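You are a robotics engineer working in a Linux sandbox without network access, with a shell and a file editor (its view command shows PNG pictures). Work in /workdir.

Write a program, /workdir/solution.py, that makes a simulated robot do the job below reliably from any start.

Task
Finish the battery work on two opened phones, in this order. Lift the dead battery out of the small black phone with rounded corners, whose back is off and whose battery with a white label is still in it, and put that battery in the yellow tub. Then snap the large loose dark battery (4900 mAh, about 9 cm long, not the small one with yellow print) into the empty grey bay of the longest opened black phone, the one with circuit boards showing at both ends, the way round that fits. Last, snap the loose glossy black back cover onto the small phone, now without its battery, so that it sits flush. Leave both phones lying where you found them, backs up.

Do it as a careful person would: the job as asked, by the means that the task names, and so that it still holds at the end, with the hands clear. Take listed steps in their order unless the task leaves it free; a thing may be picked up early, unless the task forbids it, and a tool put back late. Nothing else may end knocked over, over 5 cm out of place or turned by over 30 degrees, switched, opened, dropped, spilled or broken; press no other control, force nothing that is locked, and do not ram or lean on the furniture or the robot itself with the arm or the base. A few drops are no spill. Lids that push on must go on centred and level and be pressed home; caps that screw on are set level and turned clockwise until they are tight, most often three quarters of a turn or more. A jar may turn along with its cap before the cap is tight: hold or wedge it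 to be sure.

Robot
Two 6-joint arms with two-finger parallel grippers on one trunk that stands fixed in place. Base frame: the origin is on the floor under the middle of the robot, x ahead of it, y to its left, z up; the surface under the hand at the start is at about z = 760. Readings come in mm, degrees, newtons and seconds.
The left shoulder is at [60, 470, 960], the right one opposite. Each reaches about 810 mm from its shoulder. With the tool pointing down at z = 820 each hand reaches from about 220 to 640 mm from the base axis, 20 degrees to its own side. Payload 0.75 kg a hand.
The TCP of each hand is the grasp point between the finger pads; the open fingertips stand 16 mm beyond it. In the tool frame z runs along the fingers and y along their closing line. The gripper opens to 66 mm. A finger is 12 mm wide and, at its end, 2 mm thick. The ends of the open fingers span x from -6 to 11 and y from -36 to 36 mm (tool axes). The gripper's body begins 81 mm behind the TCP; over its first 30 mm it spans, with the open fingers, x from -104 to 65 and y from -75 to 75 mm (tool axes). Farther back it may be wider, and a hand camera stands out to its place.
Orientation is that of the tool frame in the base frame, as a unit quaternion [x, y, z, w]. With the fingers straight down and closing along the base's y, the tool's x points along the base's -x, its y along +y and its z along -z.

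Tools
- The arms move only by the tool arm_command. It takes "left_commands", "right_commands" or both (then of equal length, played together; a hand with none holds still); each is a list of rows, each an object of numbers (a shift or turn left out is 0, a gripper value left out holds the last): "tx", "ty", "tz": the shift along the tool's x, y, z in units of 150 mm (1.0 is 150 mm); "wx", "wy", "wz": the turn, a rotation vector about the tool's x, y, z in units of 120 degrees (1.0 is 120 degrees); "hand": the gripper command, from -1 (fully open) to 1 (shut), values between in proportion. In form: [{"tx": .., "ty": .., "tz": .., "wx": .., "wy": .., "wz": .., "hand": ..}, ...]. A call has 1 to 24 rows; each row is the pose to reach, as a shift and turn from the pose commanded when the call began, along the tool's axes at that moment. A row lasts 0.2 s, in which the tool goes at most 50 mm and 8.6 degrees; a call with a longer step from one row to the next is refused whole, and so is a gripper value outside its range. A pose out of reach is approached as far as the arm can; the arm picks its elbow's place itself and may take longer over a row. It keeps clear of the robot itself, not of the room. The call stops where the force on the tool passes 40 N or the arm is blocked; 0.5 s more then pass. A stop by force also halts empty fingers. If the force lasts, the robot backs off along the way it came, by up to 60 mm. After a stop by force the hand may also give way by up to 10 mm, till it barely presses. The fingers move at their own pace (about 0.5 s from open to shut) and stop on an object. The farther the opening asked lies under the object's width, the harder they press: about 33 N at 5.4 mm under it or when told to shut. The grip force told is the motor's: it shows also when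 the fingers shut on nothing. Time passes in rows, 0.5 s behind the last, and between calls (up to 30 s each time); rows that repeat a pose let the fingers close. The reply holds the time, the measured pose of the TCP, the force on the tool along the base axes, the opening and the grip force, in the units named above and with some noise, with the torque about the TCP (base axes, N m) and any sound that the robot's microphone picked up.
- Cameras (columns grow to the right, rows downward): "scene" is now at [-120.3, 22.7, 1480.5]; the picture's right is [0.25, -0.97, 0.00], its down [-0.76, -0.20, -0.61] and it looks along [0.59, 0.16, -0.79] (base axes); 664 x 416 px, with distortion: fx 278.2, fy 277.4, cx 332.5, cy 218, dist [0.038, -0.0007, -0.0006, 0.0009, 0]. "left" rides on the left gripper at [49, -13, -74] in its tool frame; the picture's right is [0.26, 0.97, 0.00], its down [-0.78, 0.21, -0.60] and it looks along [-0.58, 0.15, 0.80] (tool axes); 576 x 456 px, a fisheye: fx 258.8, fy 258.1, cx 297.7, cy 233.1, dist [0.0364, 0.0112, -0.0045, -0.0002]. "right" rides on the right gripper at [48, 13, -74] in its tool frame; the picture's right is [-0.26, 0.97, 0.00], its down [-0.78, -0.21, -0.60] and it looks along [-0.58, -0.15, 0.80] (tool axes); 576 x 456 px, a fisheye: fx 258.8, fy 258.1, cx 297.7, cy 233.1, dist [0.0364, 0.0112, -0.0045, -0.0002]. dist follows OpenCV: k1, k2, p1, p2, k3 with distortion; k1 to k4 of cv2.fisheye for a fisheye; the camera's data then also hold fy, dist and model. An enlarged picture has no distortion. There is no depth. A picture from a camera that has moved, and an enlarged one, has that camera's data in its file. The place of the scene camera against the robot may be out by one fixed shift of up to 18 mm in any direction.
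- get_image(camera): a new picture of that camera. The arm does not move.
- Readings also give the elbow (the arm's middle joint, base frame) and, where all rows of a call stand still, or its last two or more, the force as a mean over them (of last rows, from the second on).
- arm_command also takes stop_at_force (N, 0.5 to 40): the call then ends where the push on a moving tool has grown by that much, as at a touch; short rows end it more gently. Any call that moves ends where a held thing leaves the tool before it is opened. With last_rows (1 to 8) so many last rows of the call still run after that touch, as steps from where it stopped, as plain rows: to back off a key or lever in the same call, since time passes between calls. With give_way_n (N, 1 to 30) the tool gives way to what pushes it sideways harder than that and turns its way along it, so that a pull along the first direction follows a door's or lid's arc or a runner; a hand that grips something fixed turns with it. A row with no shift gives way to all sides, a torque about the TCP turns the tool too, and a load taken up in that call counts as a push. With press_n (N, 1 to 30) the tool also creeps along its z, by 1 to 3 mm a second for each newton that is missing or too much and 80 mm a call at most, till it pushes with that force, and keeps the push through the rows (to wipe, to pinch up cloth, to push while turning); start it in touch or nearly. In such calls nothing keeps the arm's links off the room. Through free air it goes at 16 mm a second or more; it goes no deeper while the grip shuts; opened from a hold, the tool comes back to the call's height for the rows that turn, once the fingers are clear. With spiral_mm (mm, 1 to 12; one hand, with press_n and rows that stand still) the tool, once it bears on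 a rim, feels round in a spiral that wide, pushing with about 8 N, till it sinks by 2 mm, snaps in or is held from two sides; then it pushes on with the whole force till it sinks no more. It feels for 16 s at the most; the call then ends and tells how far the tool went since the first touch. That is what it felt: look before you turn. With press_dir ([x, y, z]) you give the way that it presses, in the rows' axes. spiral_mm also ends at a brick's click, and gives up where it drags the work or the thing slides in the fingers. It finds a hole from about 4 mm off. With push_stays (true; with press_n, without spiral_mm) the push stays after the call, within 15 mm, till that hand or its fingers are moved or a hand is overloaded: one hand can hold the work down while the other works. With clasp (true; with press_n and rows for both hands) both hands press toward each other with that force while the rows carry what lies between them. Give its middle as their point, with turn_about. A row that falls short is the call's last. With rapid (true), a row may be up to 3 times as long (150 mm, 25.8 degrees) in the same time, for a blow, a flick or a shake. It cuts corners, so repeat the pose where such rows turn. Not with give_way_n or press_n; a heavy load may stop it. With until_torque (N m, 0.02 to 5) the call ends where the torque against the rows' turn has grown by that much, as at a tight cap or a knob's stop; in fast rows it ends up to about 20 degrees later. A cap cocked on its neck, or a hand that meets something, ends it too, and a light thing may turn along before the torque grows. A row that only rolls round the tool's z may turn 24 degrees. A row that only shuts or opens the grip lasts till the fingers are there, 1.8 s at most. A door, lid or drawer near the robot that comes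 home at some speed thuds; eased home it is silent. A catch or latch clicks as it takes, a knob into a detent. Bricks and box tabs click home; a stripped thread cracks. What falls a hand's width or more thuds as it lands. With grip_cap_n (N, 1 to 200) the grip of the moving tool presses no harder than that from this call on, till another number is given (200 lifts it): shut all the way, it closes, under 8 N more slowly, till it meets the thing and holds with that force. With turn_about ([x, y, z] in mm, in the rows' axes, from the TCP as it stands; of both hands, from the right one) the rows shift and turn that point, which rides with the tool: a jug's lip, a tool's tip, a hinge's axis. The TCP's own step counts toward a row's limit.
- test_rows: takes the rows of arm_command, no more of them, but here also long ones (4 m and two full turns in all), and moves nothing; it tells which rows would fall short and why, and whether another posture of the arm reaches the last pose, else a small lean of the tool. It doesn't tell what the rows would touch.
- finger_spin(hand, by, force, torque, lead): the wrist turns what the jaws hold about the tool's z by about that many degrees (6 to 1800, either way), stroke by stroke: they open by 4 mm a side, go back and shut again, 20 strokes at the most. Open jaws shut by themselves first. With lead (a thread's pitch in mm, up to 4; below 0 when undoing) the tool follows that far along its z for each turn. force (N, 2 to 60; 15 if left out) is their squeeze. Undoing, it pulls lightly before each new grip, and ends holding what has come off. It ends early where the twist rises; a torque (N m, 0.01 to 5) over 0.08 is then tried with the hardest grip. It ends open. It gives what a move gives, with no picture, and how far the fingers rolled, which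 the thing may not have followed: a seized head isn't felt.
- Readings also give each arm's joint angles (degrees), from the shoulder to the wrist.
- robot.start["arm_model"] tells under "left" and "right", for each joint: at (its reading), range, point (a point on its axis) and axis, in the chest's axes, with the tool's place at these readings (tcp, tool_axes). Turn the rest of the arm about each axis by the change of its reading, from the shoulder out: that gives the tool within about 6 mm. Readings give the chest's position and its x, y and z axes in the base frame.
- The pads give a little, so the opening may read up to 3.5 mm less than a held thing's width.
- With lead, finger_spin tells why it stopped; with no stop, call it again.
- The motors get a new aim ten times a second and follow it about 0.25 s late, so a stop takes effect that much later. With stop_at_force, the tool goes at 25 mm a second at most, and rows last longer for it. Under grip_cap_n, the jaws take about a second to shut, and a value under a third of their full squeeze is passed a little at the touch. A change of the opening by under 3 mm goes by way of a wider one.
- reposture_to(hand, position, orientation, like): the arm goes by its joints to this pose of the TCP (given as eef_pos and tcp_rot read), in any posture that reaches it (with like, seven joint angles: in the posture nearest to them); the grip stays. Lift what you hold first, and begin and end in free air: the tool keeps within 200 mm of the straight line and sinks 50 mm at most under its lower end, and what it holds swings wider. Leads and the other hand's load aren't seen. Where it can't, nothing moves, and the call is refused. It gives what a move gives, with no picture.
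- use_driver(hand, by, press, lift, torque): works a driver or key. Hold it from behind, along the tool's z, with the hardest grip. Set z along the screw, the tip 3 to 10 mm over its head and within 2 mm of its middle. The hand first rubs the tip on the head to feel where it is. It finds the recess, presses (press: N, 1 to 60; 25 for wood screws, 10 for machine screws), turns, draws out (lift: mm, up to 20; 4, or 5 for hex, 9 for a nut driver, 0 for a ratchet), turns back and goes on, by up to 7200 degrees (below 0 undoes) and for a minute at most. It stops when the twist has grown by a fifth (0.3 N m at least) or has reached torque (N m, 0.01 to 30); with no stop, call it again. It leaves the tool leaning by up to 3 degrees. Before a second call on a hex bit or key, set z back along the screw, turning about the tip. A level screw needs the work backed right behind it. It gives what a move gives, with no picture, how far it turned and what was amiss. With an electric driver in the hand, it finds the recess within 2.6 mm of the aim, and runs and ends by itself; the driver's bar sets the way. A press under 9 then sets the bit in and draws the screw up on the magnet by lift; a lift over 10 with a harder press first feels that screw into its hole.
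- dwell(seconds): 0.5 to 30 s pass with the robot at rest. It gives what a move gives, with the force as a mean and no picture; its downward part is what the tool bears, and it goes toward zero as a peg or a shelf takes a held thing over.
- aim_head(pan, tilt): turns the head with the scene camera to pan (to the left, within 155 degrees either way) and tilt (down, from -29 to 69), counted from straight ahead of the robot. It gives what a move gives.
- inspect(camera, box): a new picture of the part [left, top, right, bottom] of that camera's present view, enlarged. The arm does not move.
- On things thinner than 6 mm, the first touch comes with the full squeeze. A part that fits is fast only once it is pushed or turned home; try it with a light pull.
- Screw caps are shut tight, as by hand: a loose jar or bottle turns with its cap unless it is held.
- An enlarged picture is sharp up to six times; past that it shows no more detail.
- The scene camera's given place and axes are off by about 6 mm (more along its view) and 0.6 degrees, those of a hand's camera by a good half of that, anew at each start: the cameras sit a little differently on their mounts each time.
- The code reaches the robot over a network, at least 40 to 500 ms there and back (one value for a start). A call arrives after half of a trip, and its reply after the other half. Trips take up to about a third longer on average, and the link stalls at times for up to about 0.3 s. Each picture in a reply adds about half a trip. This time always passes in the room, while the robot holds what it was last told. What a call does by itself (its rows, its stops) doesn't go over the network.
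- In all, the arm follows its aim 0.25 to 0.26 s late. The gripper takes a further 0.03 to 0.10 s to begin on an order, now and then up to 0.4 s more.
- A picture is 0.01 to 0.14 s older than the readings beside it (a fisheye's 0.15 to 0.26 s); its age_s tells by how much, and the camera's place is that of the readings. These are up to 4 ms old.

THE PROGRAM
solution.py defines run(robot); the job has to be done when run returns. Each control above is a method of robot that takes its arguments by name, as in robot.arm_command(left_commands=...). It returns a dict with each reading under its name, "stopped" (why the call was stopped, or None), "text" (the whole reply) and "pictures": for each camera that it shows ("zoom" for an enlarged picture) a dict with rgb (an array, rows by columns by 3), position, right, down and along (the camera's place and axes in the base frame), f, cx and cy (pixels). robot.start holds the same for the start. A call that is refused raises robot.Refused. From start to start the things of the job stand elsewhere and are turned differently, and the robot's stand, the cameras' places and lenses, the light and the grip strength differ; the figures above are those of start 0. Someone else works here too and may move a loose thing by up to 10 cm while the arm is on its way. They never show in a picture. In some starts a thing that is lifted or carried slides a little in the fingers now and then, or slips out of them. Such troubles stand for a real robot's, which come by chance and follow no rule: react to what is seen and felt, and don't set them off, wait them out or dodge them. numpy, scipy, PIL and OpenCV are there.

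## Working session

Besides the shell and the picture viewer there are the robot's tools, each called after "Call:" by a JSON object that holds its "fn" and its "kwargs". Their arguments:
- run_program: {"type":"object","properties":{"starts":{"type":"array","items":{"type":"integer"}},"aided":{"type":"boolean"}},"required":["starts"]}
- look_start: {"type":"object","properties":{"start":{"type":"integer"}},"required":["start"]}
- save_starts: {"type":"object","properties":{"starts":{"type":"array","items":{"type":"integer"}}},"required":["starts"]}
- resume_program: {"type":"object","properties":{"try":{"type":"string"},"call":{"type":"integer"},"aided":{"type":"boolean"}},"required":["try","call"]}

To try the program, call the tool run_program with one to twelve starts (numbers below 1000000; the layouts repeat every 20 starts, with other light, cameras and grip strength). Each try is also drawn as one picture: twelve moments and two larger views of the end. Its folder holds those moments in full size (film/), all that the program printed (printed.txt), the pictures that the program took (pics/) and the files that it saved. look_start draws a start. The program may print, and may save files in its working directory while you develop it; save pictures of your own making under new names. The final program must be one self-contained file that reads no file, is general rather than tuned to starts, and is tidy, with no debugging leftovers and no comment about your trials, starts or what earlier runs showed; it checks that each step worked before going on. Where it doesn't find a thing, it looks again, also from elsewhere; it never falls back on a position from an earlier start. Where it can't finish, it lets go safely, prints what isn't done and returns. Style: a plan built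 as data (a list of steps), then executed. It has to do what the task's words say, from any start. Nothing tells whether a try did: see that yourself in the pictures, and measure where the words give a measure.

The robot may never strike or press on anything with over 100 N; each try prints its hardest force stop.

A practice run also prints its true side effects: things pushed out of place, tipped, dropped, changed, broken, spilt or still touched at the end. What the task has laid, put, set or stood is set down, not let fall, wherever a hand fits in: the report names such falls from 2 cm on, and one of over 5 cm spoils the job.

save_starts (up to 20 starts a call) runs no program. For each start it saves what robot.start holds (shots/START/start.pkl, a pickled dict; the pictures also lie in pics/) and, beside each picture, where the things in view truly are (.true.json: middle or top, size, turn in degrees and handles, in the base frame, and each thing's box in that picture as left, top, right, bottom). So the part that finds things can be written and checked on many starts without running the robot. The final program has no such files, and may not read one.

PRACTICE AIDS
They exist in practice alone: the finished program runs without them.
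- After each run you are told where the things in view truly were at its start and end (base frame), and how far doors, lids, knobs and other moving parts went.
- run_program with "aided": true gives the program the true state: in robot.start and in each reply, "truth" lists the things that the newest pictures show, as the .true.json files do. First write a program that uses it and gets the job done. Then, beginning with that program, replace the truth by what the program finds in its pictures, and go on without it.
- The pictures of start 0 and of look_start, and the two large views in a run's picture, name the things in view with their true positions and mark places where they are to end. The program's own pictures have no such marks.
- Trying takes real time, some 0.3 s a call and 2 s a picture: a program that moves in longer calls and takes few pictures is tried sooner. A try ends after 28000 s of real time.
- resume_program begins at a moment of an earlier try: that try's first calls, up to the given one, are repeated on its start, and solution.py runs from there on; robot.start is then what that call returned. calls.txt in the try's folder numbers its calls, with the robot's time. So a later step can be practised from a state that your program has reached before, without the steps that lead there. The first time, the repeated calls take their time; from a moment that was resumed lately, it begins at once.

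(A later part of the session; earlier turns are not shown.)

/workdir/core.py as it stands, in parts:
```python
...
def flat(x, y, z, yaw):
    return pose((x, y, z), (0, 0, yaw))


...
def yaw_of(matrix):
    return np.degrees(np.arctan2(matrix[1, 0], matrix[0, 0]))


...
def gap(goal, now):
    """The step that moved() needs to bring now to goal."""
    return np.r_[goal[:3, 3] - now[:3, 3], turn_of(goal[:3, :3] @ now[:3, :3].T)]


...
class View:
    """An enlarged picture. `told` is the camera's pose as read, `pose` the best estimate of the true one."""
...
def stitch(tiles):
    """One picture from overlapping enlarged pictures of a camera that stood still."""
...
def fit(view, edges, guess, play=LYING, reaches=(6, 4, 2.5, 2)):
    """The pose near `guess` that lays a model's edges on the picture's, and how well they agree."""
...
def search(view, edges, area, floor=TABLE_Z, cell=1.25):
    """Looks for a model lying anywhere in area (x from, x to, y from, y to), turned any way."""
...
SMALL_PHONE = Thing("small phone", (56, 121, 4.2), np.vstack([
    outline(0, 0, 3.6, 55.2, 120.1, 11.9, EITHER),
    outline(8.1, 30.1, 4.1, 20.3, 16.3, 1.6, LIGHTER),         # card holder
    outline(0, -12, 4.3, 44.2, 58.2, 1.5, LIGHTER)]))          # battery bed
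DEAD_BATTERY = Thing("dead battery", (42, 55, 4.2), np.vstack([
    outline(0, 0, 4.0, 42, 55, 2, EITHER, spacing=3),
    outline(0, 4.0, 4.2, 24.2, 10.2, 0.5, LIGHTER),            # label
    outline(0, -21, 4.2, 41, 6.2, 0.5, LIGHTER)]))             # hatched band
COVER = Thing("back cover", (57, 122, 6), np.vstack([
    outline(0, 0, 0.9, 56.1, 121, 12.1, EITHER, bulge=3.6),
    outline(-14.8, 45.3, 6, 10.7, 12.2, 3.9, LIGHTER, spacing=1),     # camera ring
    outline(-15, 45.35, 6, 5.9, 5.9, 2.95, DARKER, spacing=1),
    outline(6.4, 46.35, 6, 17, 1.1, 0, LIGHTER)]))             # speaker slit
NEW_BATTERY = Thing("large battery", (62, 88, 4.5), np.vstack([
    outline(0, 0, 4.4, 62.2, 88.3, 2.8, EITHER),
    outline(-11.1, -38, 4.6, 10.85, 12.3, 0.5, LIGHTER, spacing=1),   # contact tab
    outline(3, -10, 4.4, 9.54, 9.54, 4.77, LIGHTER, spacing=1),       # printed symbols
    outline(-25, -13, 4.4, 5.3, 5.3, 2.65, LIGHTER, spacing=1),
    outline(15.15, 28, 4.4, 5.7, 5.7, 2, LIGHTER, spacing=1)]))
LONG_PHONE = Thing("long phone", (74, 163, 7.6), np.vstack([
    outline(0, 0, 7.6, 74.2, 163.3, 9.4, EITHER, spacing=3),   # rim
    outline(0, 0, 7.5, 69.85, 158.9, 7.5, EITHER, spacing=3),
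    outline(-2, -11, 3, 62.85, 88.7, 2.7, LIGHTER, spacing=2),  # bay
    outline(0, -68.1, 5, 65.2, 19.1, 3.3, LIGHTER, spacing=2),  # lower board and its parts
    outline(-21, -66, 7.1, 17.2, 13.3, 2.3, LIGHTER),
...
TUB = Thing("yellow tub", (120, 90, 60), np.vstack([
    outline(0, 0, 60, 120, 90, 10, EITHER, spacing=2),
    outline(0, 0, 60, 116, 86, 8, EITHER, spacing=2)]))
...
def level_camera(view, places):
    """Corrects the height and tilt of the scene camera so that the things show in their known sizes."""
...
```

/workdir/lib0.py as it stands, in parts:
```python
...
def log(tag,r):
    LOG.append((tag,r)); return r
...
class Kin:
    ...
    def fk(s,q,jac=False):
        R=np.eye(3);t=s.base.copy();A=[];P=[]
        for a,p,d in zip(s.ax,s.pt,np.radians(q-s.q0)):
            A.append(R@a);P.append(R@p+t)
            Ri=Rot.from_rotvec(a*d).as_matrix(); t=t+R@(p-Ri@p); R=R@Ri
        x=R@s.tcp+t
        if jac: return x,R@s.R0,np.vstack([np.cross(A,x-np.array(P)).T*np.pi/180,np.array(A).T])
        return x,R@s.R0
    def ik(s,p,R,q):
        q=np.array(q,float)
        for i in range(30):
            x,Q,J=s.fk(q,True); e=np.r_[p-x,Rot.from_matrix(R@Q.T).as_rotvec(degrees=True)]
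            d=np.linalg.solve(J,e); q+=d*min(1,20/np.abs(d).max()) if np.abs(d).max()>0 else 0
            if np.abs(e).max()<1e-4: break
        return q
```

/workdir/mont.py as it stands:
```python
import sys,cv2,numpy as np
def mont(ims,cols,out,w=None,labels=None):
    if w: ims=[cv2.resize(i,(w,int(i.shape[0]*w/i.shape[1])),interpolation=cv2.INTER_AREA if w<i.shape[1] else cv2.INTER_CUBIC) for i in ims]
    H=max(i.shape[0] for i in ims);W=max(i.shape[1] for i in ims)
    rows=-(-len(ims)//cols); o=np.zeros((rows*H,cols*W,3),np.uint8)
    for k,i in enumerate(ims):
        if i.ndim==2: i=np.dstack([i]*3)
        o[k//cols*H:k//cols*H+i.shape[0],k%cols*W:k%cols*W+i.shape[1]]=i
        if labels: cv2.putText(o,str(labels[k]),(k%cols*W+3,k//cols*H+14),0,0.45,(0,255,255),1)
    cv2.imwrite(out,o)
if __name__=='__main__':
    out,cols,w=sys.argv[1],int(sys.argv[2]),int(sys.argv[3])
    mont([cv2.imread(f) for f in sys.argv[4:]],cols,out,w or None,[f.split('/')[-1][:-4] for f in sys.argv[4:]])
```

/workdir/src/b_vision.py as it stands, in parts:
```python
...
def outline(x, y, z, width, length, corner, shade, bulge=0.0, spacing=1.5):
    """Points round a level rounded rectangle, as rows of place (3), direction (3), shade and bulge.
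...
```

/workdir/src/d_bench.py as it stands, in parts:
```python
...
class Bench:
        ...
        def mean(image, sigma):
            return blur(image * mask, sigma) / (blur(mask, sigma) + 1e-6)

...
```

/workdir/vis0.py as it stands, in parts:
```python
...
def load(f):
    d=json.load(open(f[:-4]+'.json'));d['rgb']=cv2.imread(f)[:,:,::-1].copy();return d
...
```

```bash
cd /workdir && cat src/c_things.py src/d_bench.py t1.py
```

```text
# ---------------------------------------------------------------- the things of the job

@dataclass(frozen=True, eq=False)
class Thing:
    """Its frame lies in the middle of its underside: x across it, y toward its head, z up."""
    name: str
    size: tuple
    edges: np.ndarray

    def corners(self, at, margin=2.0):
        width, length, height = self.size
        box = product((-width / 2 - margin, width / 2 + margin), (-length / 2 - margin, length / 2 + margin),
                      (0, height))
        return carry(at, np.array(list(box)))


SMALL_PHONE = Thing("small phone", (56, 121, 4.2), np.vstack([
    outline(0, 0, 3.6, 55.2, 120.1, 11.9, EITHER),
    outline(8.1, 30.1, 4.1, 20.3, 16.3, 1.6, LIGHTER),         # card holder
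    outline(0, -12, 4.3, 44.2, 58.2, 1.5, LIGHTER)]))          # battery bed
DEAD_BATTERY = Thing("dead battery", (42, 55, 4.2), np.vstack([
    outline(0, 0, 4.0, 42, 55, 2, EITHER, spacing=3),
    outline(0, 4.0, 4.2, 24.2, 10.2, 0.5, LIGHTER),            # label
    outline(0, -21, 4.2, 41, 6.2, 0.5, LIGHTER)]))             # hatched band
COVER = Thing("back cover", (57, 122, 6), np.vstack([
    outline(0, 0, 0.9, 56.1, 121, 12.1, EITHER, bulge=3.6),
    outline(-14.8, 45.3, 6, 10.7, 12.2, 3.9, LIGHTER, spacing=1),     # camera ring
    outline(-15, 45.35, 6, 5.9, 5.9, 2.95, DARKER, spacing=1),
    outline(6.4, 46.35, 6, 17, 1.1, 0, LIGHTER)]))             # speaker slit
NEW_BATTERY = Thing("large battery", (62, 88, 4.5), np.vstack([
    outline(0, 0, 4.4, 62.2, 88.3, 2.8, EITHER),
    outline(-11.1, -38, 4.6, 10.85, 12.3, 0.5, LIGHTER, spacing=1),   # contact tab
    outline(3, -10, 4.4, 9.54, 9.54, 4.77, LIGHTER, spacing=1),       # printed symbols
    outline(-25, -13, 4.4, 5.3, 5.3, 2.65, LIGHTER, spacing=1),
    outline(15.15, 28, 4.4, 5.7, 5.7, 2, LIGHTER, spacing=1)]))
LONG_PHONE = Thing("long phone", (74, 163, 7.6), np.vstack([
    outline(0, 0, 7.6, 74.2, 163.3, 9.4, EITHER, spacing=3),   # rim
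    outline(0, 0, 7.5, 69.85, 158.9, 7.5, EITHER, spacing=3),
    outline(-2, -11, 3, 62.85, 88.7, 2.7, LIGHTER, spacing=2),  # bay
    outline(0, -68.1, 5, 65.2, 19.1, 3.3, LIGHTER, spacing=2),  # lower board and its parts
    outline(-21, -66, 7.1, 17.2, 13.3, 2.3, LIGHTER),
    outline(-3, -71, 7.5, 10.2, 8.3, 1.6, LIGHTER),
    outline(-14, 72, 7.5, 15.3, 8.3, 2.2, LIGHTER),            # parts of the main board
    outline(-24, 39, 7.4, 12.2, 6.2, 0.5, LIGHTER),
    outline(3, 61, 7.25, 11.3, 12.35, 2.9, LIGHTER),
    outline(3, 40, 7.2, 7.2, 11.35, 2.3, LIGHTER),
    outline(-5, 39, 7.3, 3.9, 9.2, 1.6, LIGHTER),
    outline(20.1, 36, 6.7, 11.1, 4.2, 0.5, LIGHTER)]))
TUB = Thing("yellow tub", (120, 90, 60), np.vstack([
    outline(0, 0, 60, 120, 90, 10, EITHER, spacing=2),
    outline(0, 0, 60, 116, 86, 8, EITHER, spacing=2)]))


# ---------------------------------------------------------------- where a camera truly is

def level_camera(view, places):
    """Corrects the height and tilt of the scene camera so that the things show in their known sizes."""
    places = dict(places)
    for reach in (4, 3, 2, 2):
        gains, misses, weights = [], [], []
        for n, (thing, at) in enumerate(places.items()):
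            points, gain, miss, weight, _ = match_edges(view, thing.edges, at, reach)
            full = np.zeros((len(miss), 3 + 3 * len(places)))
            full[:, :3] = -pose_gain(points, gain, view.pose[:3, 3])[:, 2:5]
            full[:, 3 * n + 3:3 * n + 6] = pose_gain(points, gain, at[:3, 3])[:, (0, 1, 5)]
            gains.append(full), misses.append(miss), weights.append(weight)
        stiffness = np.r_[1e-4, 0.05, 0.05, np.full(3 * len(places), 1e-6)]
        steps = robust_step(np.vstack(gains), np.concatenate(misses), np.concatenate(weights), reach / 3, stiffness)
        view.pose = moved(view.pose, np.r_[0, 0, steps[:3], 0])
        for thing, (x, y, yaw) in zip(places, steps[3:].reshape(-1, 3)):
            places[thing] = moved(places[thing], np.array([x, y, 0, 0, 0, yaw]))
    return places


class Bench:
    """A top view of the bench's grain, 1 mm a cell, from which a hand camera tells its true pose."""
    GROUND = np.dstack([*np.mgrid[50.:800, -700.:600], np.full((750, 1300), TABLE_Z)])

    def __init__(self, view):
        self.map, self.known = self.grain(view, self.GROUND)

    @staticmethod
    def grain(view, ground, allowed=True):
        """The fine pattern of the surface, freed of light and shade, and where it is seen."""
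        pixels = view.project(ground)
        seen = view.shows(pixels) & allowed
        mask = seen.astype(np.float32)

        def mean(image, sigma):
            return blur(image * mask, sigma) / (blur(mask, sigma) + 1e-6)

        top = sample(np.log(blur(view.rgb.mean(2), 0.6) + 30), pixels)
        detail = (mean(top, 0.9) - mean(top, 3)) * mask
        return detail / np.sqrt(mean(detail ** 2, 3) + 0.006 ** 2), seen

    def window(self, view):
        height = view.pose[2, 3] - TABLE_Z
        middle = carry(view.pose, np.array([0, -0.35, 0.94]) * height) - self.GROUND[0, 0]
        radius = np.clip(1.15 * height, 130, 230)
        return tuple(slice(max(int(c - radius), 0), max(int(c + radius), 50)) for c in middle[:2])

    def match_patches(self, view, reach, half=16):
        """The camera's rough pose, from patches of grain found up to `reach` mm from where they were expected."""
        window = self.window(view)
        ground = self.GROUND[window]
        grain, seen = self.grain(view, ground)
        grain, known = blur(grain, 1.0), blur(self.map[window], 1.0)
        pairs = []
        for i, j in product(*(range(half, n - half, 14) for n in grain.shape)):
            patch = np.s_[i - half:i + half + 1, j - half:j + half + 1]
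            if seen[patch].mean() > 0.8 and grain[patch].std() > 0.15:
                i0, j0 = max(i - half - reach, 0), max(j - half - reach, 0)
                near = known[i0:i + half + reach + 1, j0:j + half + reach + 1]
                _, score, _, (dj, di) = cv2.minMaxLoc(cv2.matchTemplate(near, grain[patch], cv2.TM_CCOEFF_NORMED))
                if 0.55 < score < 0.9999:
                    pairs.append((ground[i, j], ground[i0 + di + half, j0 + dj + half]))
        if len(pairs) < 10:
            return view.pose
        expected, found = np.array(pairs).transpose(1, 0, 2)
        good = cv2.findHomography(expected[:, :2], found[:, :2], cv2.RANSAC, 1.5, maxIters=4000)[1].ravel() > 0
        if good.sum() < 10:
            return view.pose
        back = inv(view.pose)
        rays = carry(back, expected[good])
        _, turn, shift = cv2.solvePnP(found[good], rays[:, :2] / rays[:, 2:], np.eye(3), None,
                                      np.radians(turn_of(back)), back[:3, 3].copy(), True)
        return inv(pose(shift.ravel(), np.degrees(turn.ravel())))

    def align(self, view):
        """The camera's exact pose, from a rough one, and the area in mm2 over which the grain agrees."""
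        window = self.window(view)
        ground, known = self.GROUND[window], self.map[window]
        for _ in range(12):
            grain, seen = self.grain(view, ground, self.known[window])
            likeness = blur(grain * known, 4) / np.sqrt(blur(grain ** 2, 4) * blur(known ** 2 * seen, 4) + 1e-3)
            use = (cv2.erode(seen.astype(np.uint8), np.ones((7, 7))) > 0) & (likeness > 0.6)
            points, sight = ground[use], ground[use] - view.pose[:3, 3]
            slope = np.stack([part[use] for part in np.gradient((grain + known) / 2)], 1)
            gain = pose_gain(points, np.c_[slope, -(slope * sight[:, :2]).sum(1) / sight[:, 2]], view.pose[:3, 3])
            weight = (likeness[use] - 0.6) / (1.1 - likeness[use]) * unit(sight)[:, 2] ** 2
            step = np.linalg.solve((gain.T * weight) @ gain + 0.01 * np.eye(6), gain.T @ (weight * (grain - known)[use]))
            view.pose = moved(view.pose, step)
            if np.abs(step).max() < 0.02:
                break
        return view.pose, (likeness[use] > 0.8).sum()


from core import *
import pickle,time
from mont import mont
np.set_printoptions(precision=2,suppress=True,linewidth=200)
ims=[]
for s in(7,0):
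    L=pickle.load(open(f'runs/005_start{s}/log.pkl','rb'))
    v=View(stitch([r['pictures']['zoom'] for t,r in L if t=='tile']));pl={}
    for th in(SMALL_PHONE,COVER,NEW_BATTERY,LONG_PHONE,TUB,DEAD_BATTERY):
        t=time.time();at,sc=search(v,th.edges,(150,620,-520,380),760+4.2*(th is DEAD_BATTERY));print(th.name,at[:3,3],round(yaw_of(at),2),round(sc,2),round(time.time()-t,1));pl[th]=at
    p2=level_camera(v,{t:pl[t] for t in(SMALL_PHONE,NEW_BATTERY,LONG_PHONE)});print(gap(v.pose,v.told),norm(p2[SMALL_PHONE][:3,3]-p2[NEW_BATTERY][:3,3])/np.hypot(150,300))
    at,sc=search(v,TUB.edges,(250,520,-220,180));print(at[:3,3]-p2[SMALL_PHONE][:3,3],sc)
    u=v.project(carry(at,TUB.edges[:,:3]));lo=u.min(0).astype(int)-10;im=cv2.resize(v.rgb[lo[1]:lo[1]+220,lo[0]:lo[0]+260,::-1].clip(0,255).astype(np.uint8),None,fx=3,fy=3,interpolation=cv2.INTER_CUBIC)
    for a in (u-lo)*3+1:cv2.circle(im,tuple(np.round(a).astype(int)),1,(0,0,255),-1)
    ims.append(im)
mont(ims,2,'v/a.png')
```

```bash
cd /workdir && cat lib0.py fcal.py mont.py plot.py solution.py
```

```text
import numpy as np, pickle, os, time
from scipy.spatial.transform import Rotation as Rot
DOWN=np.diag([-1.,1.,-1.])
def Rz(a): return Rot.from_euler('z',a,degrees=True).as_matrix()
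def Ry(a): return Rot.from_euler('y',a,degrees=True).as_matrix()
def Rx(a): return Rot.from_euler('x',a,degrees=True).as_matrix()
LOG=[]
def log(tag,r):
    LOG.append((tag,r)); return r
def dump(name='log.pkl'): pickle.dump(LOG,open(name,'wb'))
class Arm:
    def __init__(s,robot,side):
        s.robot=robot; s.side=side; s.take(robot.start); s.cp=s.p.copy(); s.cR=s.R.copy()
    def take(s,r):
        if s.side+'_eef_pos' in r:
            s.p=np.array(r[s.side+'_eef_pos'],float); s.R=Rot.from_quat(r[s.side+'_tcp_rot']).as_matrix()
            s.F=np.array(r[s.side+'_contact_force']); s.w=r[s.side+'_gripper_width']; s.r=r
    def row(s,p,R,hand=None):
        t=s.cR.T@(p-s.cp)/150; w=Rot.from_matrix(s.cR.T@R).as_rotvec(degrees=True)/120
        d=dict(zip(('tx','ty','tz','wx','wy','wz'),map(float,[*t,*w])))
        if hand is not None: d['hand']=hand
        return d
    def go(s,p,R=None,step=40,astep=8,hold=1,hand=None,tag='go',**kw):
        p=np.array(p,float); R=s.cR if R is None else R
        rv=Rot.from_matrix(s.cR.T@R).as_rotvec(degrees=True)
        n=max(1,int(np.ceil(max(np.linalg.norm(p-s.cp)/step,np.linalg.norm(rv)/astep))))
        P=[(s.cp+(p-s.cp)*(i+1)/n,s.cR@Rot.from_rotvec(rv*(i+1)/n,degrees=True).as_matrix()) for i in range(n)]
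        P+=[P[-1]]*hold
        for k in range(0,len(P),24):
            c=P[k:k+24]
            r=s.robot.arm_command(**{s.side+'_commands':[s.row(a,b,hand) for a,b in c]},**kw)
            s.cp,s.cR=c[-1]; s.take(r); r['cmd']=(s.cp.copy(),s.cR.copy()); log(tag,r)
            if r['stopped']: break
        print(tag,s.side,'cmd',s.cp.round(1),'err',(s.p-s.cp).round(1),Rot.from_matrix(s.R@s.cR.T).as_rotvec(degrees=True).round(2),'F',s.F,'w',s.w,r['stopped'],r['time_s'])
        return r
class Kin:
    def __init__(s,start,side):
        m=start['arm_model'][side]; s.idx=[0,1,3,4,5,6]
        s.q0=np.array(m['at'])[s.idx]; s.pt=np.array(m['point'])[s.idx]; a=np.array(m['axis'])[s.idx]; s.ax=a/np.linalg.norm(a,axis=1)[:,None]
        s.tcp=np.array(m['tcp']); s.R0=Rot.from_matrix(np.array(m['tool_axes']).T).as_matrix(); s.base=np.array([0,0,960.])
    def fk(s,q,jac=False):
        R=np.eye(3);t=s.base.copy();A=[];P=[]
        for a,p,d in zip(s.ax,s.pt,np.radians(q-s.q0)):
            A.append(R@a);P.append(R@p+t)
            Ri=Rot.from_rotvec(a*d).as_matrix(); t=t+R@(p-Ri@p); R=R@Ri
        x=R@s.tcp+t
        if jac: return x,R@s.R0,np.vstack([np.cross(A,x-np.array(P)).T*np.pi/180,np.array(A).T])
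        return x,R@s.R0
    def ik(s,p,R,q):
        q=np.array(q,float)
        for i in range(30):
            x,Q,J=s.fk(q,True); e=np.r_[p-x,Rot.from_matrix(R@Q.T).as_rotvec(degrees=True)]
            d=np.linalg.solve(J,e); q+=d*min(1,20/np.abs(d).max()) if np.abs(d).max()>0 else 0
            if np.abs(e).max()<1e-4: break
        return q
from loc0 import *
from scipy.optimize import least_squares
def frame(pic,M,P,Tn):
    u=proj(pic,app(M,P));t=proj(pic,app(M,P+.1*Tn))-u;t/=np.linalg.norm(t,axis=1)[:,None]+1e-12
    return u,t,np.c_[-t[:,1],t[:,0]]
import edge0;edge0.frame=frame;measure=edge0.measure
def fingers(par,w):
    hw,dl,th,ox,oy,ix,iy=par;P=[];Tn=[]
    for s in(1,-1):
        y=w/2+dl
        c=np.array([[hw+ox*14,y+th+oy*14,2],[hw,y+th,16],[hw,y,16],[-hw,y,16],[-hw-ix*16,y+iy*16,0]])*[1,s,1]
        for a,b,n in zip(c,c[1:],(14,1,12,14)):
            for k in (np.arange(n)+1)/(n+1):P.append(a+(b-a)*k);Tn.append((b-a)*s)
    Tn=np.array(Tn);return np.array(P),Tn/np.linalg.norm(Tn,axis=1)[:,None]
V=[];cams={}
for run in('005_start0','005_start7','004_start0'):
    L=pickle.load(open(f'runs/{run}/log.pkl','rb'));k=0
    for t,r in L:
        if t=='hand':last=r
        if t=='fing':
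            side='left' if k<3 or run[2]=='4' else 'right';k+=1;p=r['pictures']['zoom'];w=last[side+'_gripper_width']
            tool=T(Rot.from_quat(last[side+'_tcp_rot']).as_matrix(),last[side+'_eef_pos']);key=(run[4:],side)
            if key not in cams:cams[key]=inv(tool)@camT(p);print(key,six(cams[key]))
            if w>10:V.append((list(cams).index(key),p,w))
            else: print('closed',w)
C0=list(cams.values());par=np.array([6,-.5,1.5,.2,.55,.2,.03]);dC=np.zeros((4,6))
for c in range(4):
    best=[]
    vs=[v for v in V if v[0]==c][:2];gs=[blur(np.log(v[1]['rgb'][...,0]+20.),3) for v in vs];fs=[fingers(par,v[2]) for v in vs]
    for d in np.mgrid[-12:13,-10:11,-12:13:2].reshape(3,-1).T:
        sc=0
        for (_,p,w),g,F in zip(vs,gs,fs):
            u,t,n=frame(p,inv(T(np.eye(3),d)@C0[c]),*F);a=(u+3*n).astype(int).clip(0,575);b=(u-3*n).astype(int).clip(0,575);sc+=np.abs((g[a[:,1],a[:,0]]-g[b[:,1],b[:,0]]).sum())
        best.append((sc,tuple(d)))
    dC[c,:3]=max(best)[1]
CM=lambda c,d:inv(nudge(C0[c],np.r_[d[:3],np.radians(d[3:])]))
for R in(14,10,6,4,3):
    ms=[measure(p,CM(c,dC[c]),*fingers(par,w),np.zeros(82),R*max(1,p['f']/700)) for c,p,w in V]
    def f(x,raw=False):
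        d=x[7:].reshape(4,6)
        r=[((proj(p,app(CM(c,d[c]),fingers(x[:7],w)[0]))-m[0])*m[1]).sum(1)*m[2] for (c,p,w),m in zip(V,ms)]
        if raw:return r
        return np.concatenate(r+[d[:,3:].ravel()/.3*.3,d[:,:3].ravel()*.02])
    x=least_squares(f,np.r_[par,dC.ravel()],loss='soft_l1',f_scale=.3).x;par=x[:7];dC=x[7:].reshape(4,6)
print(par.round(3).tolist());print(dC);print([(c,w,np.abs(r[r!=0]).mean().round(2)) for (c,p,w),r in zip(V,f(x,True))])
ims=[]
for c,p,w in V[:8]:
    im=p['rgb'][:,:,::-1].copy()
    for a in proj(p,app(CM(c,dC[c]),fingers(par,w)[0])):cv2.circle(im,tuple(np.round(a).astype(int)),1,(0,0,255),-1)
    ims.append(im[80:350])
mont(ims,3,'v/a.png')
import sys,cv2,numpy as np
def mont(ims,cols,out,w=None,labels=None):
    if w: ims=[cv2.resize(i,(w,int(i.shape[0]*w/i.shape[1])),interpolation=cv2.INTER_AREA if w<i.shape[1] else cv2.INTER_CUBIC) for i in ims]
    H=max(i.shape[0] for i in ims);W=max(i.shape[1] for i in ims)
    rows=-(-len(ims)//cols); o=np.zeros((rows*H,cols*W,3),np.uint8)
    for k,i in enumerate(ims):
        if i.ndim==2: i=np.dstack([i]*3)
        o[k//cols*H:k//cols*H+i.shape[0],k%cols*W:k%cols*W+i.shape[1]]=i
        if labels: cv2.putText(o,str(labels[k]),(k%cols*W+3,k//cols*H+14),0,0.45,(0,255,255),1)
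    cv2.imwrite(out,o)
if __name__=='__main__':
    out,cols,w=sys.argv[1],int(sys.argv[2]),int(sys.argv[3])
    mont([cv2.imread(f) for f in sys.argv[4:]],cols,out,w or None,[f.split('/')[-1][:-4] for f in sys.argv[4:]])
import numpy as np,cv2
def scat(x,y,c,xl,yl,w=290,h=290,title=''):
    im=np.full((h,w,3),255,np.uint8);f=lambda a,b:(int((a-xl[0])/(xl[1]-xl[0])*w),int(h-(b-yl[0])/(yl[1]-yl[0])*h))
    for a in np.arange(np.ceil(xl[0]/xl[2])*xl[2],xl[1],xl[2]):cv2.line(im,f(a,yl[0]),f(a,yl[1]),(220,)*3 if abs(a)>1e-6 else(99,)*3);cv2.putText(im,'%g'%round(a,2),(f(a,0)[0],h-3),0,.3,(0,0,0))
    for b in np.arange(np.ceil(yl[0]/yl[2])*yl[2],yl[1],yl[2]):cv2.line(im,f(xl[0],b),f(xl[1],b),(220,)*3 if abs(b)>1e-6 else(99,)*3);cv2.putText(im,'%g'%round(b,2),(1,f(0,b)[1]),0,.3,(0,0,0))
    for a,b,k in zip(x,y,c):cv2.circle(im,f(a,b),2,[(255,0,0),(0,160,0),(0,0,255),(0,0,0)][int(k)],-1)
    cv2.putText(im,title,(40,12),0,.4,(0,0,0));cv2.rectangle(im,(0,0),(w-1,h-1),(0,0,0));return im
import sys; sys.path.insert(0,'/workdir')
from vis0 import *
def run(robot):
    sys.stdout=open('out.txt','w',1)
    side='left';A=Arm(robot,side);K=Kin(robot.start,side)
    def show(t,r):
        A.take(r);print(t,r['time_s'],A.p,Rot.from_matrix(A.R@DOWN).as_rotvec(degrees=True).round(1),np.array(A.r[side+'_joint angles'])[K.idx])
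    show('rep',robot.reposture_to(hand='left',position=[460,150,860],orientation=[0,1,0,0]))
    for i in range(5):show('dwell',robot.dwell(seconds=.5))
    show('dwell',robot.dwell(seconds=8))
    for i in range(5):show('zero',robot.arm_command(left_commands=[dict(tx=0)]))
    for i in range(10):show('tiny',robot.arm_command(left_commands=[dict(wz=.0004,ty=.0004)]))
    for i in range(8):show('y5',robot.arm_command(left_commands=[dict(ty=(-1)**i*5/150)]))
    for i in range(8):show('x5',robot.arm_command(left_commands=[dict(tx=(-1)**i*5/150)]))
    for i in range(8):show('x5slow',robot.arm_command(left_commands=[dict(tx=(-1)**i*min(k,5)/150) for k in range(1,9)]))
    for i in range(4):show('dwell',robot.dwell(seconds=.5))
    print(robot.test_rows(left_commands=[dict(tx=-5.)])['text'])
```

View /workdir/start0/pics/000_scene.png

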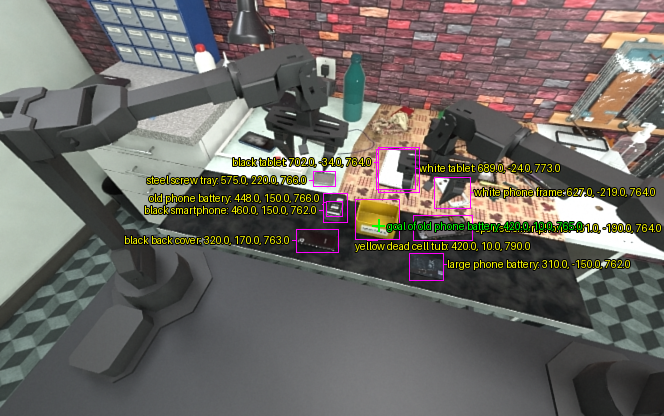

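```bash
cd /workdir && cat > t0.py <<'E'
from core import *
import pickle
from mont import mont
ims=[]
for s in(7,0):
    L=pickle.load(open(f'runs/005_start{s}/log.pkl','rb'))
    p=stitch([r['pictures']['zoom'] for t,r in L if t=='tile'])
    print(p['rgb'].shape,p['f'])
    ims.append(p['rgb'][:,:,::-1].clip(0,255).astype(np.uint8))
mont(ims,1,'v/a.png')
E
python3 t0.py
```

```text
(764, 1782, 3) 1499.9666666666665
(761, 1775, 3) 1497.4666666666665
```

View /workdir/v/a.png

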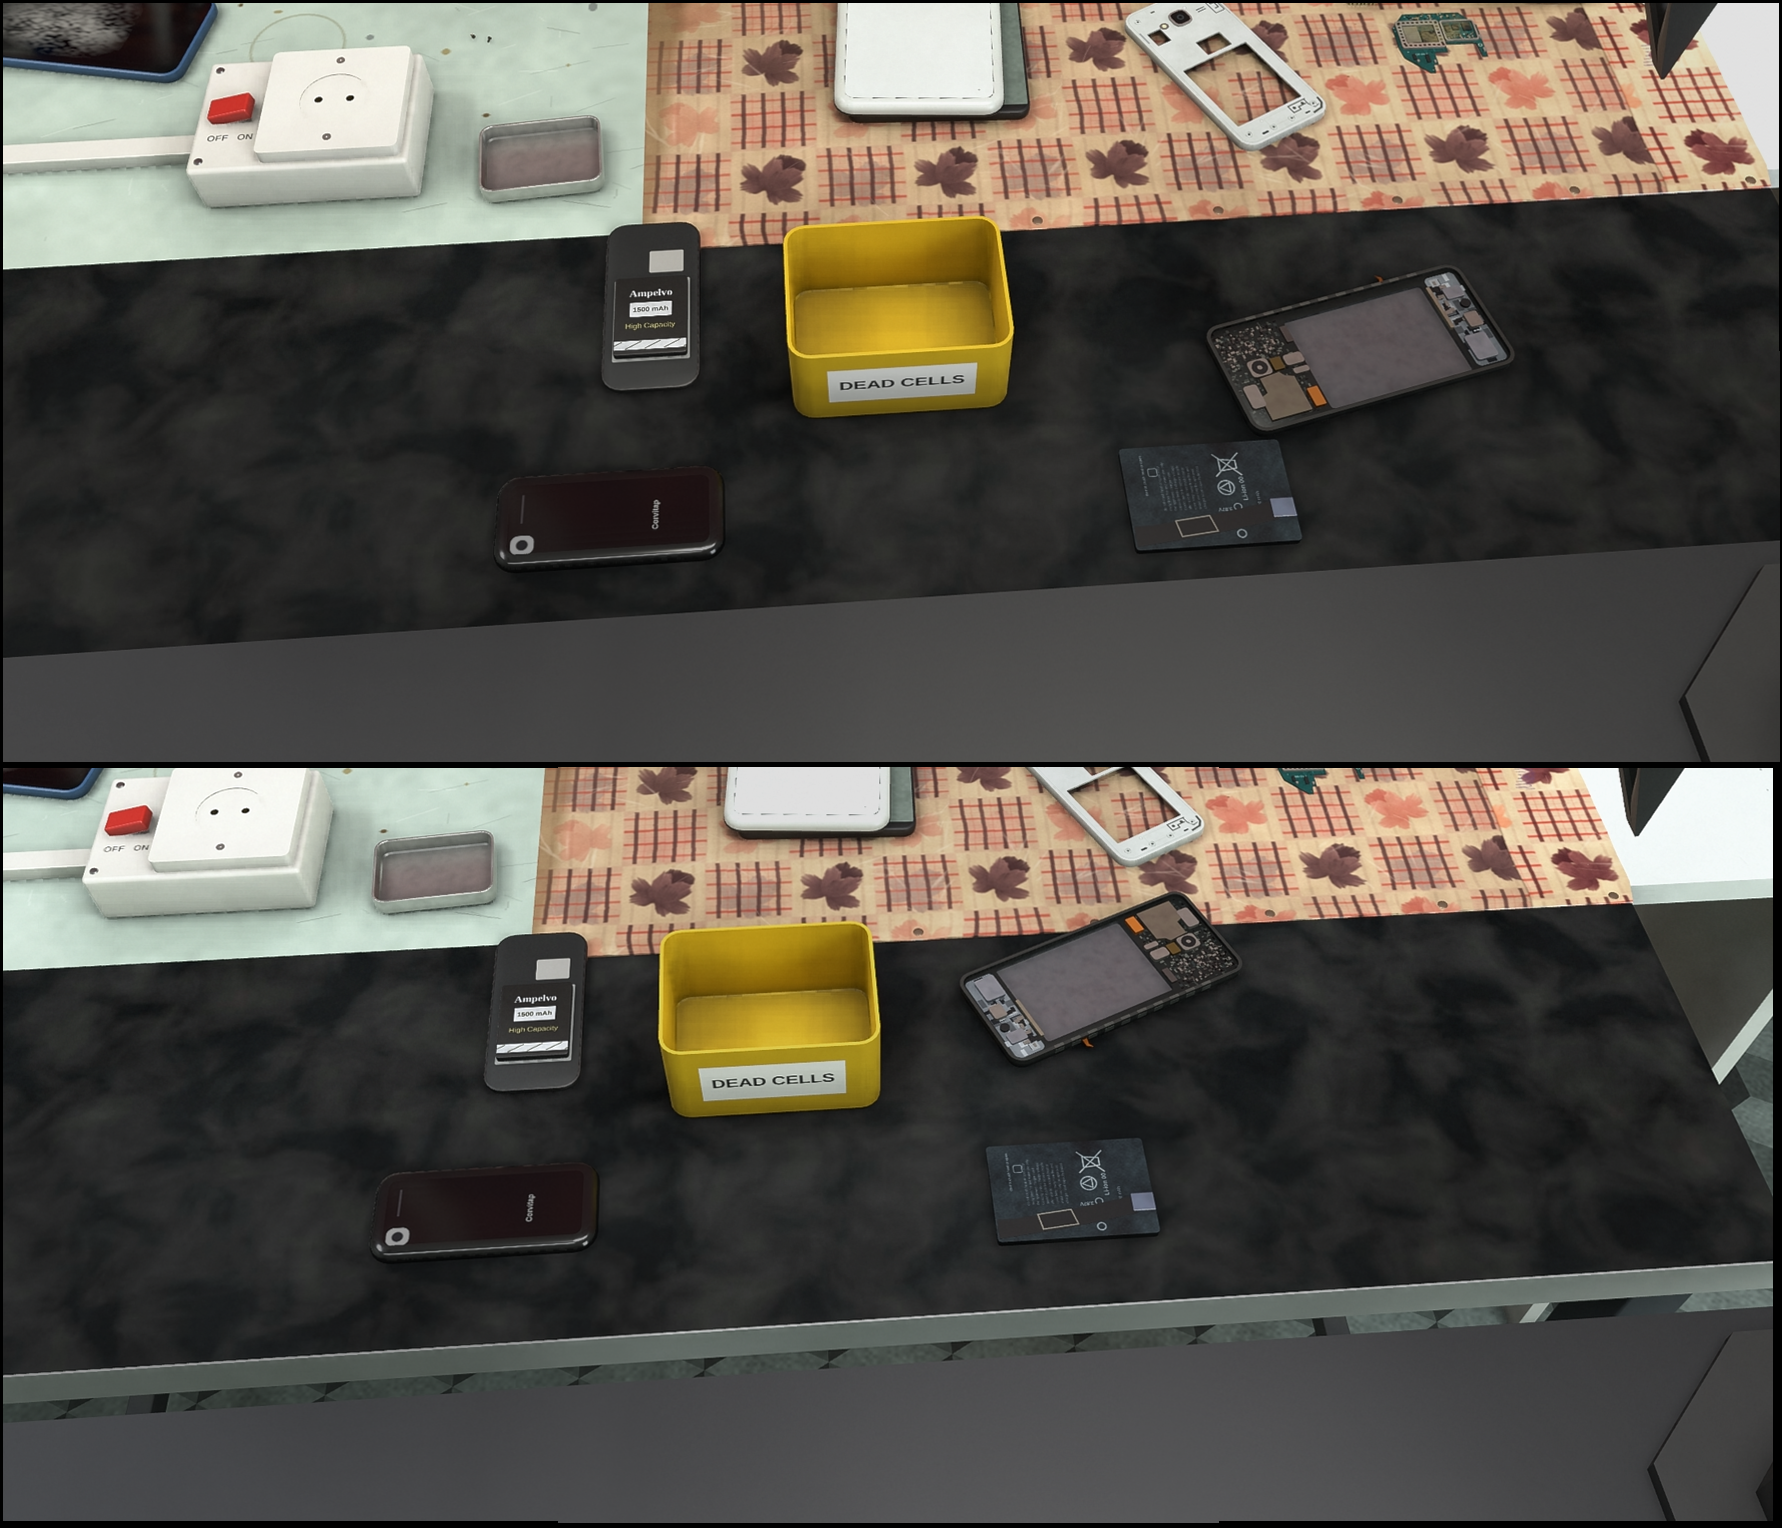

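```bash
cd /workdir && cat > t1.py <<'E'
from core import *
import pickle,time
from mont import mont
np.set_printoptions(precision=2,suppress=True,linewidth=200)
NAMES={SMALL_PHONE:'black smartphone',DEAD_BATTERY:'old phone battery',TUB:'yellow dead cell tub',LONG_PHONE:'opened smartphone',NEW_BATTERY:'large phone battery',COVER:'black back cover'}
def truth(r):
    out={}
    for th,n in NAMES.items():
        for t in r.get('truth',[]):
            if t['name']==n: out[th]=flat(*t['centre'][:2],760+4.2*(th is DEAD_BATTERY),t['yaw'])
    return out
if __name__=='__main__':
  for s in(7,0):
    L=pickle.load(open(f'runs/005_start{s}/log.pkl','rb'))
    T={}
    for t,r in L:
        if t in('start','tile'):T.update(truth(r))
    v=View(stitch([r['pictures']['zoom'] for t,r in L if t=='tile']));pl={}
    for th in(LONG_PHONE,TUB,DEAD_BATTERY):
        t=time.time();at,sc=search(v,th.edges,(150,620,-520,380),760+4.2*(th is DEAD_BATTERY));print(th.name,at[:3,3],round(yaw_of(at),2),round(sc,2),round(time.time()-t,1));pl[th]=at
    p2=level_camera(v,pl);print(gap(v.pose,v.told),norm(p2[LONG_PHONE][:2,3]-p2[DEAD_BATTERY][:2,3])/norm(T[LONG_PHONE][:2,3]-T[DEAD_BATTERY][:2,3]))
    W=p2[TUB]@inv(T[TUB])
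    for th in NAMES:
        at,sc=fit(v,th.edges,W@T[th]);a2,s2=search(v,th.edges,(150,620,-520,380),760+4.2*(th is DEAD_BATTERY))
        print(th.name,at[:3,3],round(yaw_of(at),1),round(sc,2),a2[:3,3],round(yaw_of(a2),1),round(s2,2))
E
python3 t1.py
```

```text
long phone [ 360.17 -308.13  760.  ] 13.84 0.54 0.8
yellow tub [380.71 -43.09 760.  ] 90.17 0.78 0.7
dead battery [409.2   99.97 764.2 ] -89.81 0.85 0.7
[ 0.    0.   11.32  0.73  1.4   0.  ] 1.0118083505364701
small phone [ 324.73 -176.16  760.  ] 88.4 0.09 [403.69 108.97 760.  ] -89.7 0.65
dead battery [ 335.28 -175.4   764.2 ] 94.6 0.03 [391.97 109.05 764.2 ] -90.2 0.91
yellow tub [364.57 -34.56 760.  ] 89.7 0.88 [364.57 -34.56 760.  ] 89.7 0.88
long phone [386.74 229.3  760.  ] -167.4 0.04 [ 339.9  -298.56  760.  ] 13.1 0.82
large battery [472.49 124.88 760.  ] -179.4 0.24 [ 252.07 -195.62  760.  ] -0.0 0.85
back cover [ 465.62 -196.36  760.  ] 178.6 0.33 [262.63 130.33 760.  ] -0.2 0.76
long phone [ 475.75 -176.84  760.  ] -156.7 0.61 0.9
yellow tub [433.63  27.24 760.  ] 90.11 0.67 0.8
dead battery [461.66 169.66 764.2 ] -90.04 0.78 0.9
[ 0.    0.    1.73  0.17  0.88 -0.  ] 1.0116585863156347
small phone [ 378.58 -110.97  760.  ] 90.4 0.15 [457.43 169.82 760.  ] -89.7 0.68
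dead battery [ 392.13 -111.84  764.2 ] 96.5 0.2 [445.72 170.02 764.2 ] -90.2 0.9
yellow tub [418.95  28.48 760.  ] 89.9 0.85 [418.95  28.47 760.  ] 89.9 0.85
long phone [378.26 228.65 760.  ] 22.7 0.07 [ 458.12 -173.96  760.  ] -156.9 0.86
large battery [528.35 186.64 760.  ] -173.6 0.19 [ 307.05 -135.45  760.  ] 0.2 0.84
back cover [ 520.49 -133.12  760.  ] 178.6 0.38 [316.42 190.93 760.  ] 0.1 0.78
```

```bash
cd /workdir && cat > t2.py <<'E'
from t1 import *
from scipy.optimize import least_squares
for s in(7,0):
    L=pickle.load(open(f'runs/005_start{s}/log.pkl','rb'))
    T={}
    for t,r in L:
        if t in('start','tile'):T.update(truth(r))
    v=View(stitch([r['pictures']['zoom'] for t,r in L if t=='tile']));pl={}
    def rep(pl):
        A=np.array([pl[t][:2,3] for t in pl]);B=np.array([T[t][:2,3] for t in pl]);A=A-A.mean(0);B=B-B.mean(0)
        print(gap(v.pose,v.told),np.linalg.lstsq(B,A)[0].ravel().round(4).tolist())
    for th in(TUB,DEAD_BATTERY,LONG_PHONE,SMALL_PHONE,NEW_BATTERY,COVER):
        at,sc=search(v,th.edges,(150,620,-520,380),760+4.2*(th is DEAD_BATTERY));pl[th]=at
        if len(pl)>2:pl=level_camera(v,pl);print(th.name,round(sc,2));rep(pl)
    for sub in ([SMALL_PHONE,NEW_BATTERY,LONG_PHONE],[SMALL_PHONE,NEW_BATTERY,LONG_PHONE,DEAD_BATTERY,COVER],[SMALL_PHONE,NEW_BATTERY,LONG_PHONE,DEAD_BATTERY]):
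        old=v.pose
        level_camera(v,{t:pl[t] for t in sub})
        pl={t:search(v,t.edges,(150,620,-520,380),760+4.2*(t is DEAD_BATTERY))[0] for t in pl};rep(pl)
    # tub size
    for w in(118,119,120,121,122):print(w,[round(fit(v,np.vstack([outline(0,0,60,w,w-30,10,0,spacing=2),outline(0,0,60,w-d,w-30-d,8,0,spacing=2)]),pl[TUB])[1],2).item() for d in(3,4,5,6)])
E
python3 t2.py
```

```text
long phone 0.54
[ 0.    0.   11.32  0.73  1.4   0.  ] [0.8755, 0.1917, 0.0206, 0.9876]
small phone 0.65
[ 0.    0.   -8.16  0.04  0.33  0.  ] [0.9998, 0.0061, -0.0033, 0.999]
large battery 1.0
[ 0.    0.   -7.74  0.05  0.35  0.  ] [1.0001, 0.0024, -0.0033, 0.9997]
back cover 0.87
[ 0.    0.   -8.11  0.04  0.33  0.  ] [1.0017, 0.0041, -0.0039, 0.999]
[ 0.    0.   -7.73  0.04  0.37  0.  ] [1.0015, 0.004, -0.0039, 0.9992]
[ 0.    0.   -8.18  0.03  0.33  0.  ] [1.0016, 0.0041, -0.004, 0.9989]
[ 0.    0.   -7.63  0.05  0.37  0.  ] [1.0017, 0.004, -0.0038, 0.9993]
118 [0.63, 0.78, 0.74, 0.52]
119 [0.69, 0.51, 0.58, 0.46]
120 [0.63, 0.9, 0.92, 0.5]
121 [0.5, 0.48, 0.86, 0.79]
122 [0.44, 0.68, 0.52, 0.45]
long phone 0.61
[ 0.    0.    1.73  0.17  0.88 -0.  ] [0.9557, -0.0025, 0.0001, 1.0116]
small phone 0.68
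[  0.     0.   -17.43  -0.46  -0.12  -0.01] [1.0007, 0.0017, -0.0078, 0.9993]
large battery 1.0
[  0.     0.   -16.81  -0.46  -0.09  -0.01] [1.0007, 0.0063, -0.0078, 0.9997]
back cover 0.9
[  0.     0.   -17.22  -0.47  -0.11  -0.01] [1.0017, 0.0075, -0.0083, 0.9991]
[  0.     0.   -16.33  -0.45  -0.06  -0.01] [1.0017, 0.0074, -0.008, 0.9997]
[  0.     0.   -17.24  -0.47  -0.12  -0.01] [1.0017, 0.0075, -0.0083, 0.9991]
[  0.     0.   -16.46  -0.45  -0.07  -0.01] [1.0017, 0.0074, -0.008, 0.9996]
118 [0.64, 0.74, 0.78, 0.56]
119 [0.67, 0.5, 0.56, 0.54]
120 [0.66, 0.9, 0.88, 0.51]
121 [0.49, 0.48, 0.85, 0.79]
122 [0.56, 0.69, 0.58, 0.46]
```

```bash
cd /workdir && ls runs/00[4-8]*/ && cat > t3.py <<'E'
from lib0 import *
np.set_printoptions(precision=3,suppress=True,linewidth=200)
import glob
for run in ('006_start0','007_start0','005_start7'):
    f=glob.glob(f'runs/{run}/log.pkl')
    if not f: continue
    L=pickle.load(open(f[0],'rb'))
    st=pickle.load(open(f'shots/{run[-1]}/start.pkl','rb'))
    for side in('left','right'):
        K=Kin(st,side);U=[];Tq=[]
        for t,r in L:
            if 'cmd' in r and side+'_eef_pos' in r and np.linalg.norm(r['cmd'][0]-r[side+'_eef_pos'])<40:
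                q=np.array(r[side+'_joint angles'])[K.idx];q=K.ik(np.array(r[side+'_eef_pos']),Rot.from_quat(r[side+'_tcp_rot']).as_matrix(),q);qc=K.ik(*r['cmd'],q);J=K.fk(q,True)[2]
                tau=(J[:3].T*180/np.pi/1000)@r[side+'_contact_force']+J[3:].T@r[side+'_ft_torque']
                U.append(qc-q);Tq.append(tau)
        if len(U)<10:continue
        U=np.array(U);Tq=np.array(Tq)
        print(run,side,len(U))
        for j in range(6):
            c=np.polyfit(U[:,j],Tq[:,j],1);print('  ',j,'K Nm/deg',c,'corr',np.corrcoef(U[:,j],Tq[:,j])[0,1].round(2),'tau range',np.percentile(Tq[:,j],[3,50,97]),'u',np.percentile(U[:,j],[3,50,97]))
print(st['arm_model']['left'])
E
python3 t3.py
```

```text
runs/004_start0/:
calls.txt
film
film.png
log.pkl
pics
printed.txt
solution.py

runs/005_start0/:
calls.txt
film
film.png
log.pkl
pics
printed.txt
solution.py

runs/005_start7/:
calls.txt
film
film.png
log.pkl
pics
printed.txt
solution.py

runs/006_start0/:
calls.txt
film
film.png
pics
printed.txt
pulse.npy
solution.py

runs/007_start0/:
calls.txt
film
film.png
pics
printed.txt
solution.py

runs/008_start0/:
calls.txt
film
film.png
out.txt
pics
printed.txt
solution.py
005_start7 left 26
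   0 K Nm/deg [0.031 0.032] corr 0.03 tau range [-0.56  -0.067  0.695] u [-0.127  0.063  0.951]
   1 K Nm/deg [-0.097  0.496] corr -0.05 tau range [-2.685 -0.043  3.863] u [-2.087 -0.053  1.351]
   2 K Nm/deg [-2.805 -0.069] corr -0.57 tau range [-5.759  2.12   6.942] u [-1.799  0.023  1.215]
   3 K Nm/deg [-0.163 -0.017] corr -0.2 tau range [-0.356  0.059  0.209] u [-0.636 -0.054  0.166]
   4 K Nm/deg [1.245 0.227] corr 0.19 tau range [-4.4    0.465  5.222] u [-0.738 -0.129  0.591]
   5 K Nm/deg [-0.075  0.024] corr -0.72 tau range [-0.286 -0.001  0.105] u [-0.26   0.057  5.297]
005_start7 right 26
   0 K Nm/deg [-1.068  0.158] corr -0.54 tau range [-0.604  0.194  0.54 ] u [-0.244  0.149  0.36 ]
   1 K Nm/deg [-1.533  0.411] corr -0.76 tau range [-2.255  0.163  3.209] u [-1.164  0.718  1.083]
   2 K Nm/deg [-3.228 -0.476] corr -0.49 tau range [-4.188 -0.315  4.51 ] u [-0.768 -0.221  0.537]
   3 K Nm/deg [-0.059  0.028] corr -0.14 tau range [-0.159  0.02   0.319] u [-0.77  -0.085  0.252]
   4 K Nm/deg [-2.29  -0.172] corr -0.5 tau range [-3.148  0.101  2.931] u [-0.661 -0.029  0.622]
   5 K Nm/deg [-0.061  0.015] corr -0.33 tau range [-0.122 -0.004  0.11 ] u [-0.471  0.15   0.708]
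{'at': [53.13, 22.86, 0.0, 68.89, 0.05, 89.17, 53.01], 'range': [[-175.0, 175.0], [-104.0, 70.0], [0.0, 0.0], [2.0, 178.0], [-175.0, 175.0], [-105.0, 126.0], [-175.0, 175.0]], 'point': [[60.0, 470.0, -48.1], [60.0, 470.0, 0.0], [60.0, 470.0, 0.0], [162.9, 332.8, 253.3], [282.8, 172.9, 247.2], [342.8, 93.0, 244.1], [341.7, 94.3, 139.4]], 'axis': [[0.0, 0.0, -1.0], [0.8, 0.6, 0.0], [0.0, 0.0, 0.0], [0.8, 0.6, 0.0], [-0.5997, 0.7996, 0.0307], [0.8, 0.6, -0.0008], [0.0103, -0.0124, 0.9999]], 'slides': [False, False, False, False, False, False, False], 'tcp': [340.8, 95.4, 44.4], 'tool_axes': [[-1.0, 0.0012, 0.0096], [0.0013, 0.9999, 0.0124], [-0.0095, 0.0124, -0.9999]]}
```

```bash
cd /workdir && python3 fcal.py | tail -8; python3 - <<'E'
import pickle,cv2,numpy as np
from mont import mont
L=pickle.load(open('runs/005_start7/log.pkl','rb'))
ims=[r['pictures']['zoom']['rgb'][:,:,::-1] for t,r in L if t=='fing'][:3]
o=[(t,r['pictures']['zoom']['rgb'][:,:,::-1]) for t,r in L if t not in('fing','tile','start') and r.get('pictures') and 'zoom' in r['pictures']]
print([t for t,_ in o])
ims+=[o[i][1] for i in(8,17,26)]
mont(ims,3,'v/b.png',w=480)
E
```

```text
closed 0.0
closed 0.0
[5.005, -0.208, 1.585, 0.193, 0.462, 0.34, 0.091]
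[[-4.74  4.45  6.26 -0.26 -0.09  0.2 ]
 [-1.72  0.15  2.71  0.13 -0.23  0.08]
 [-3.05 -1.4  -2.8  -0.08 -0.22  0.12]
 [-8.57 -5.34  4.74 -0.52  0.15  0.12]]
[(0, 33.1, np.float64(0.19)), (0, 65.9, np.float64(0.18)), (1, 33.1, np.float64(0.13)), (1, 65.9, np.float64(0.14)), (2, 33.0, np.float64(0.29)), (2, 66.0, np.float64(0.24)), (3, 33.0, np.float64(0.23)), (3, 66.0, np.float64(0.2)), (0, 65.9, np.float64(0.1)), (0, 65.9, np.float64(0.31)), (0, 65.9, np.float64(0.16)), (0, 33.1, np.float64(0.17)), (0, 33.1, np.float64(0.35))]
['black smartphone', 'black smartphone', 'black smartphone', 'black smartphone', 'black smartphone', 'black smartphone', 'black smartphone', 'black smartphone', 'black smartphone', 'black back cover', 'black back cover', 'black back cover', 'black back cover', 'black back cover', 'black back cover', 'black back cover', 'black back cover', 'black back cover', 'large phone battery', 'large phone battery', 'large phone battery', 'large phone battery', 'large phone battery', 'large phone battery', 'large phone battery', 'large phone battery', 'large phone battery', 'opened smartphone', 'opened smartphone', 'opened smartphone', 'opened smartphone', 'opened smartphone', 'opened smartphone', 'opened smartphone', 'opened smartphone', 'opened smartphone']
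```

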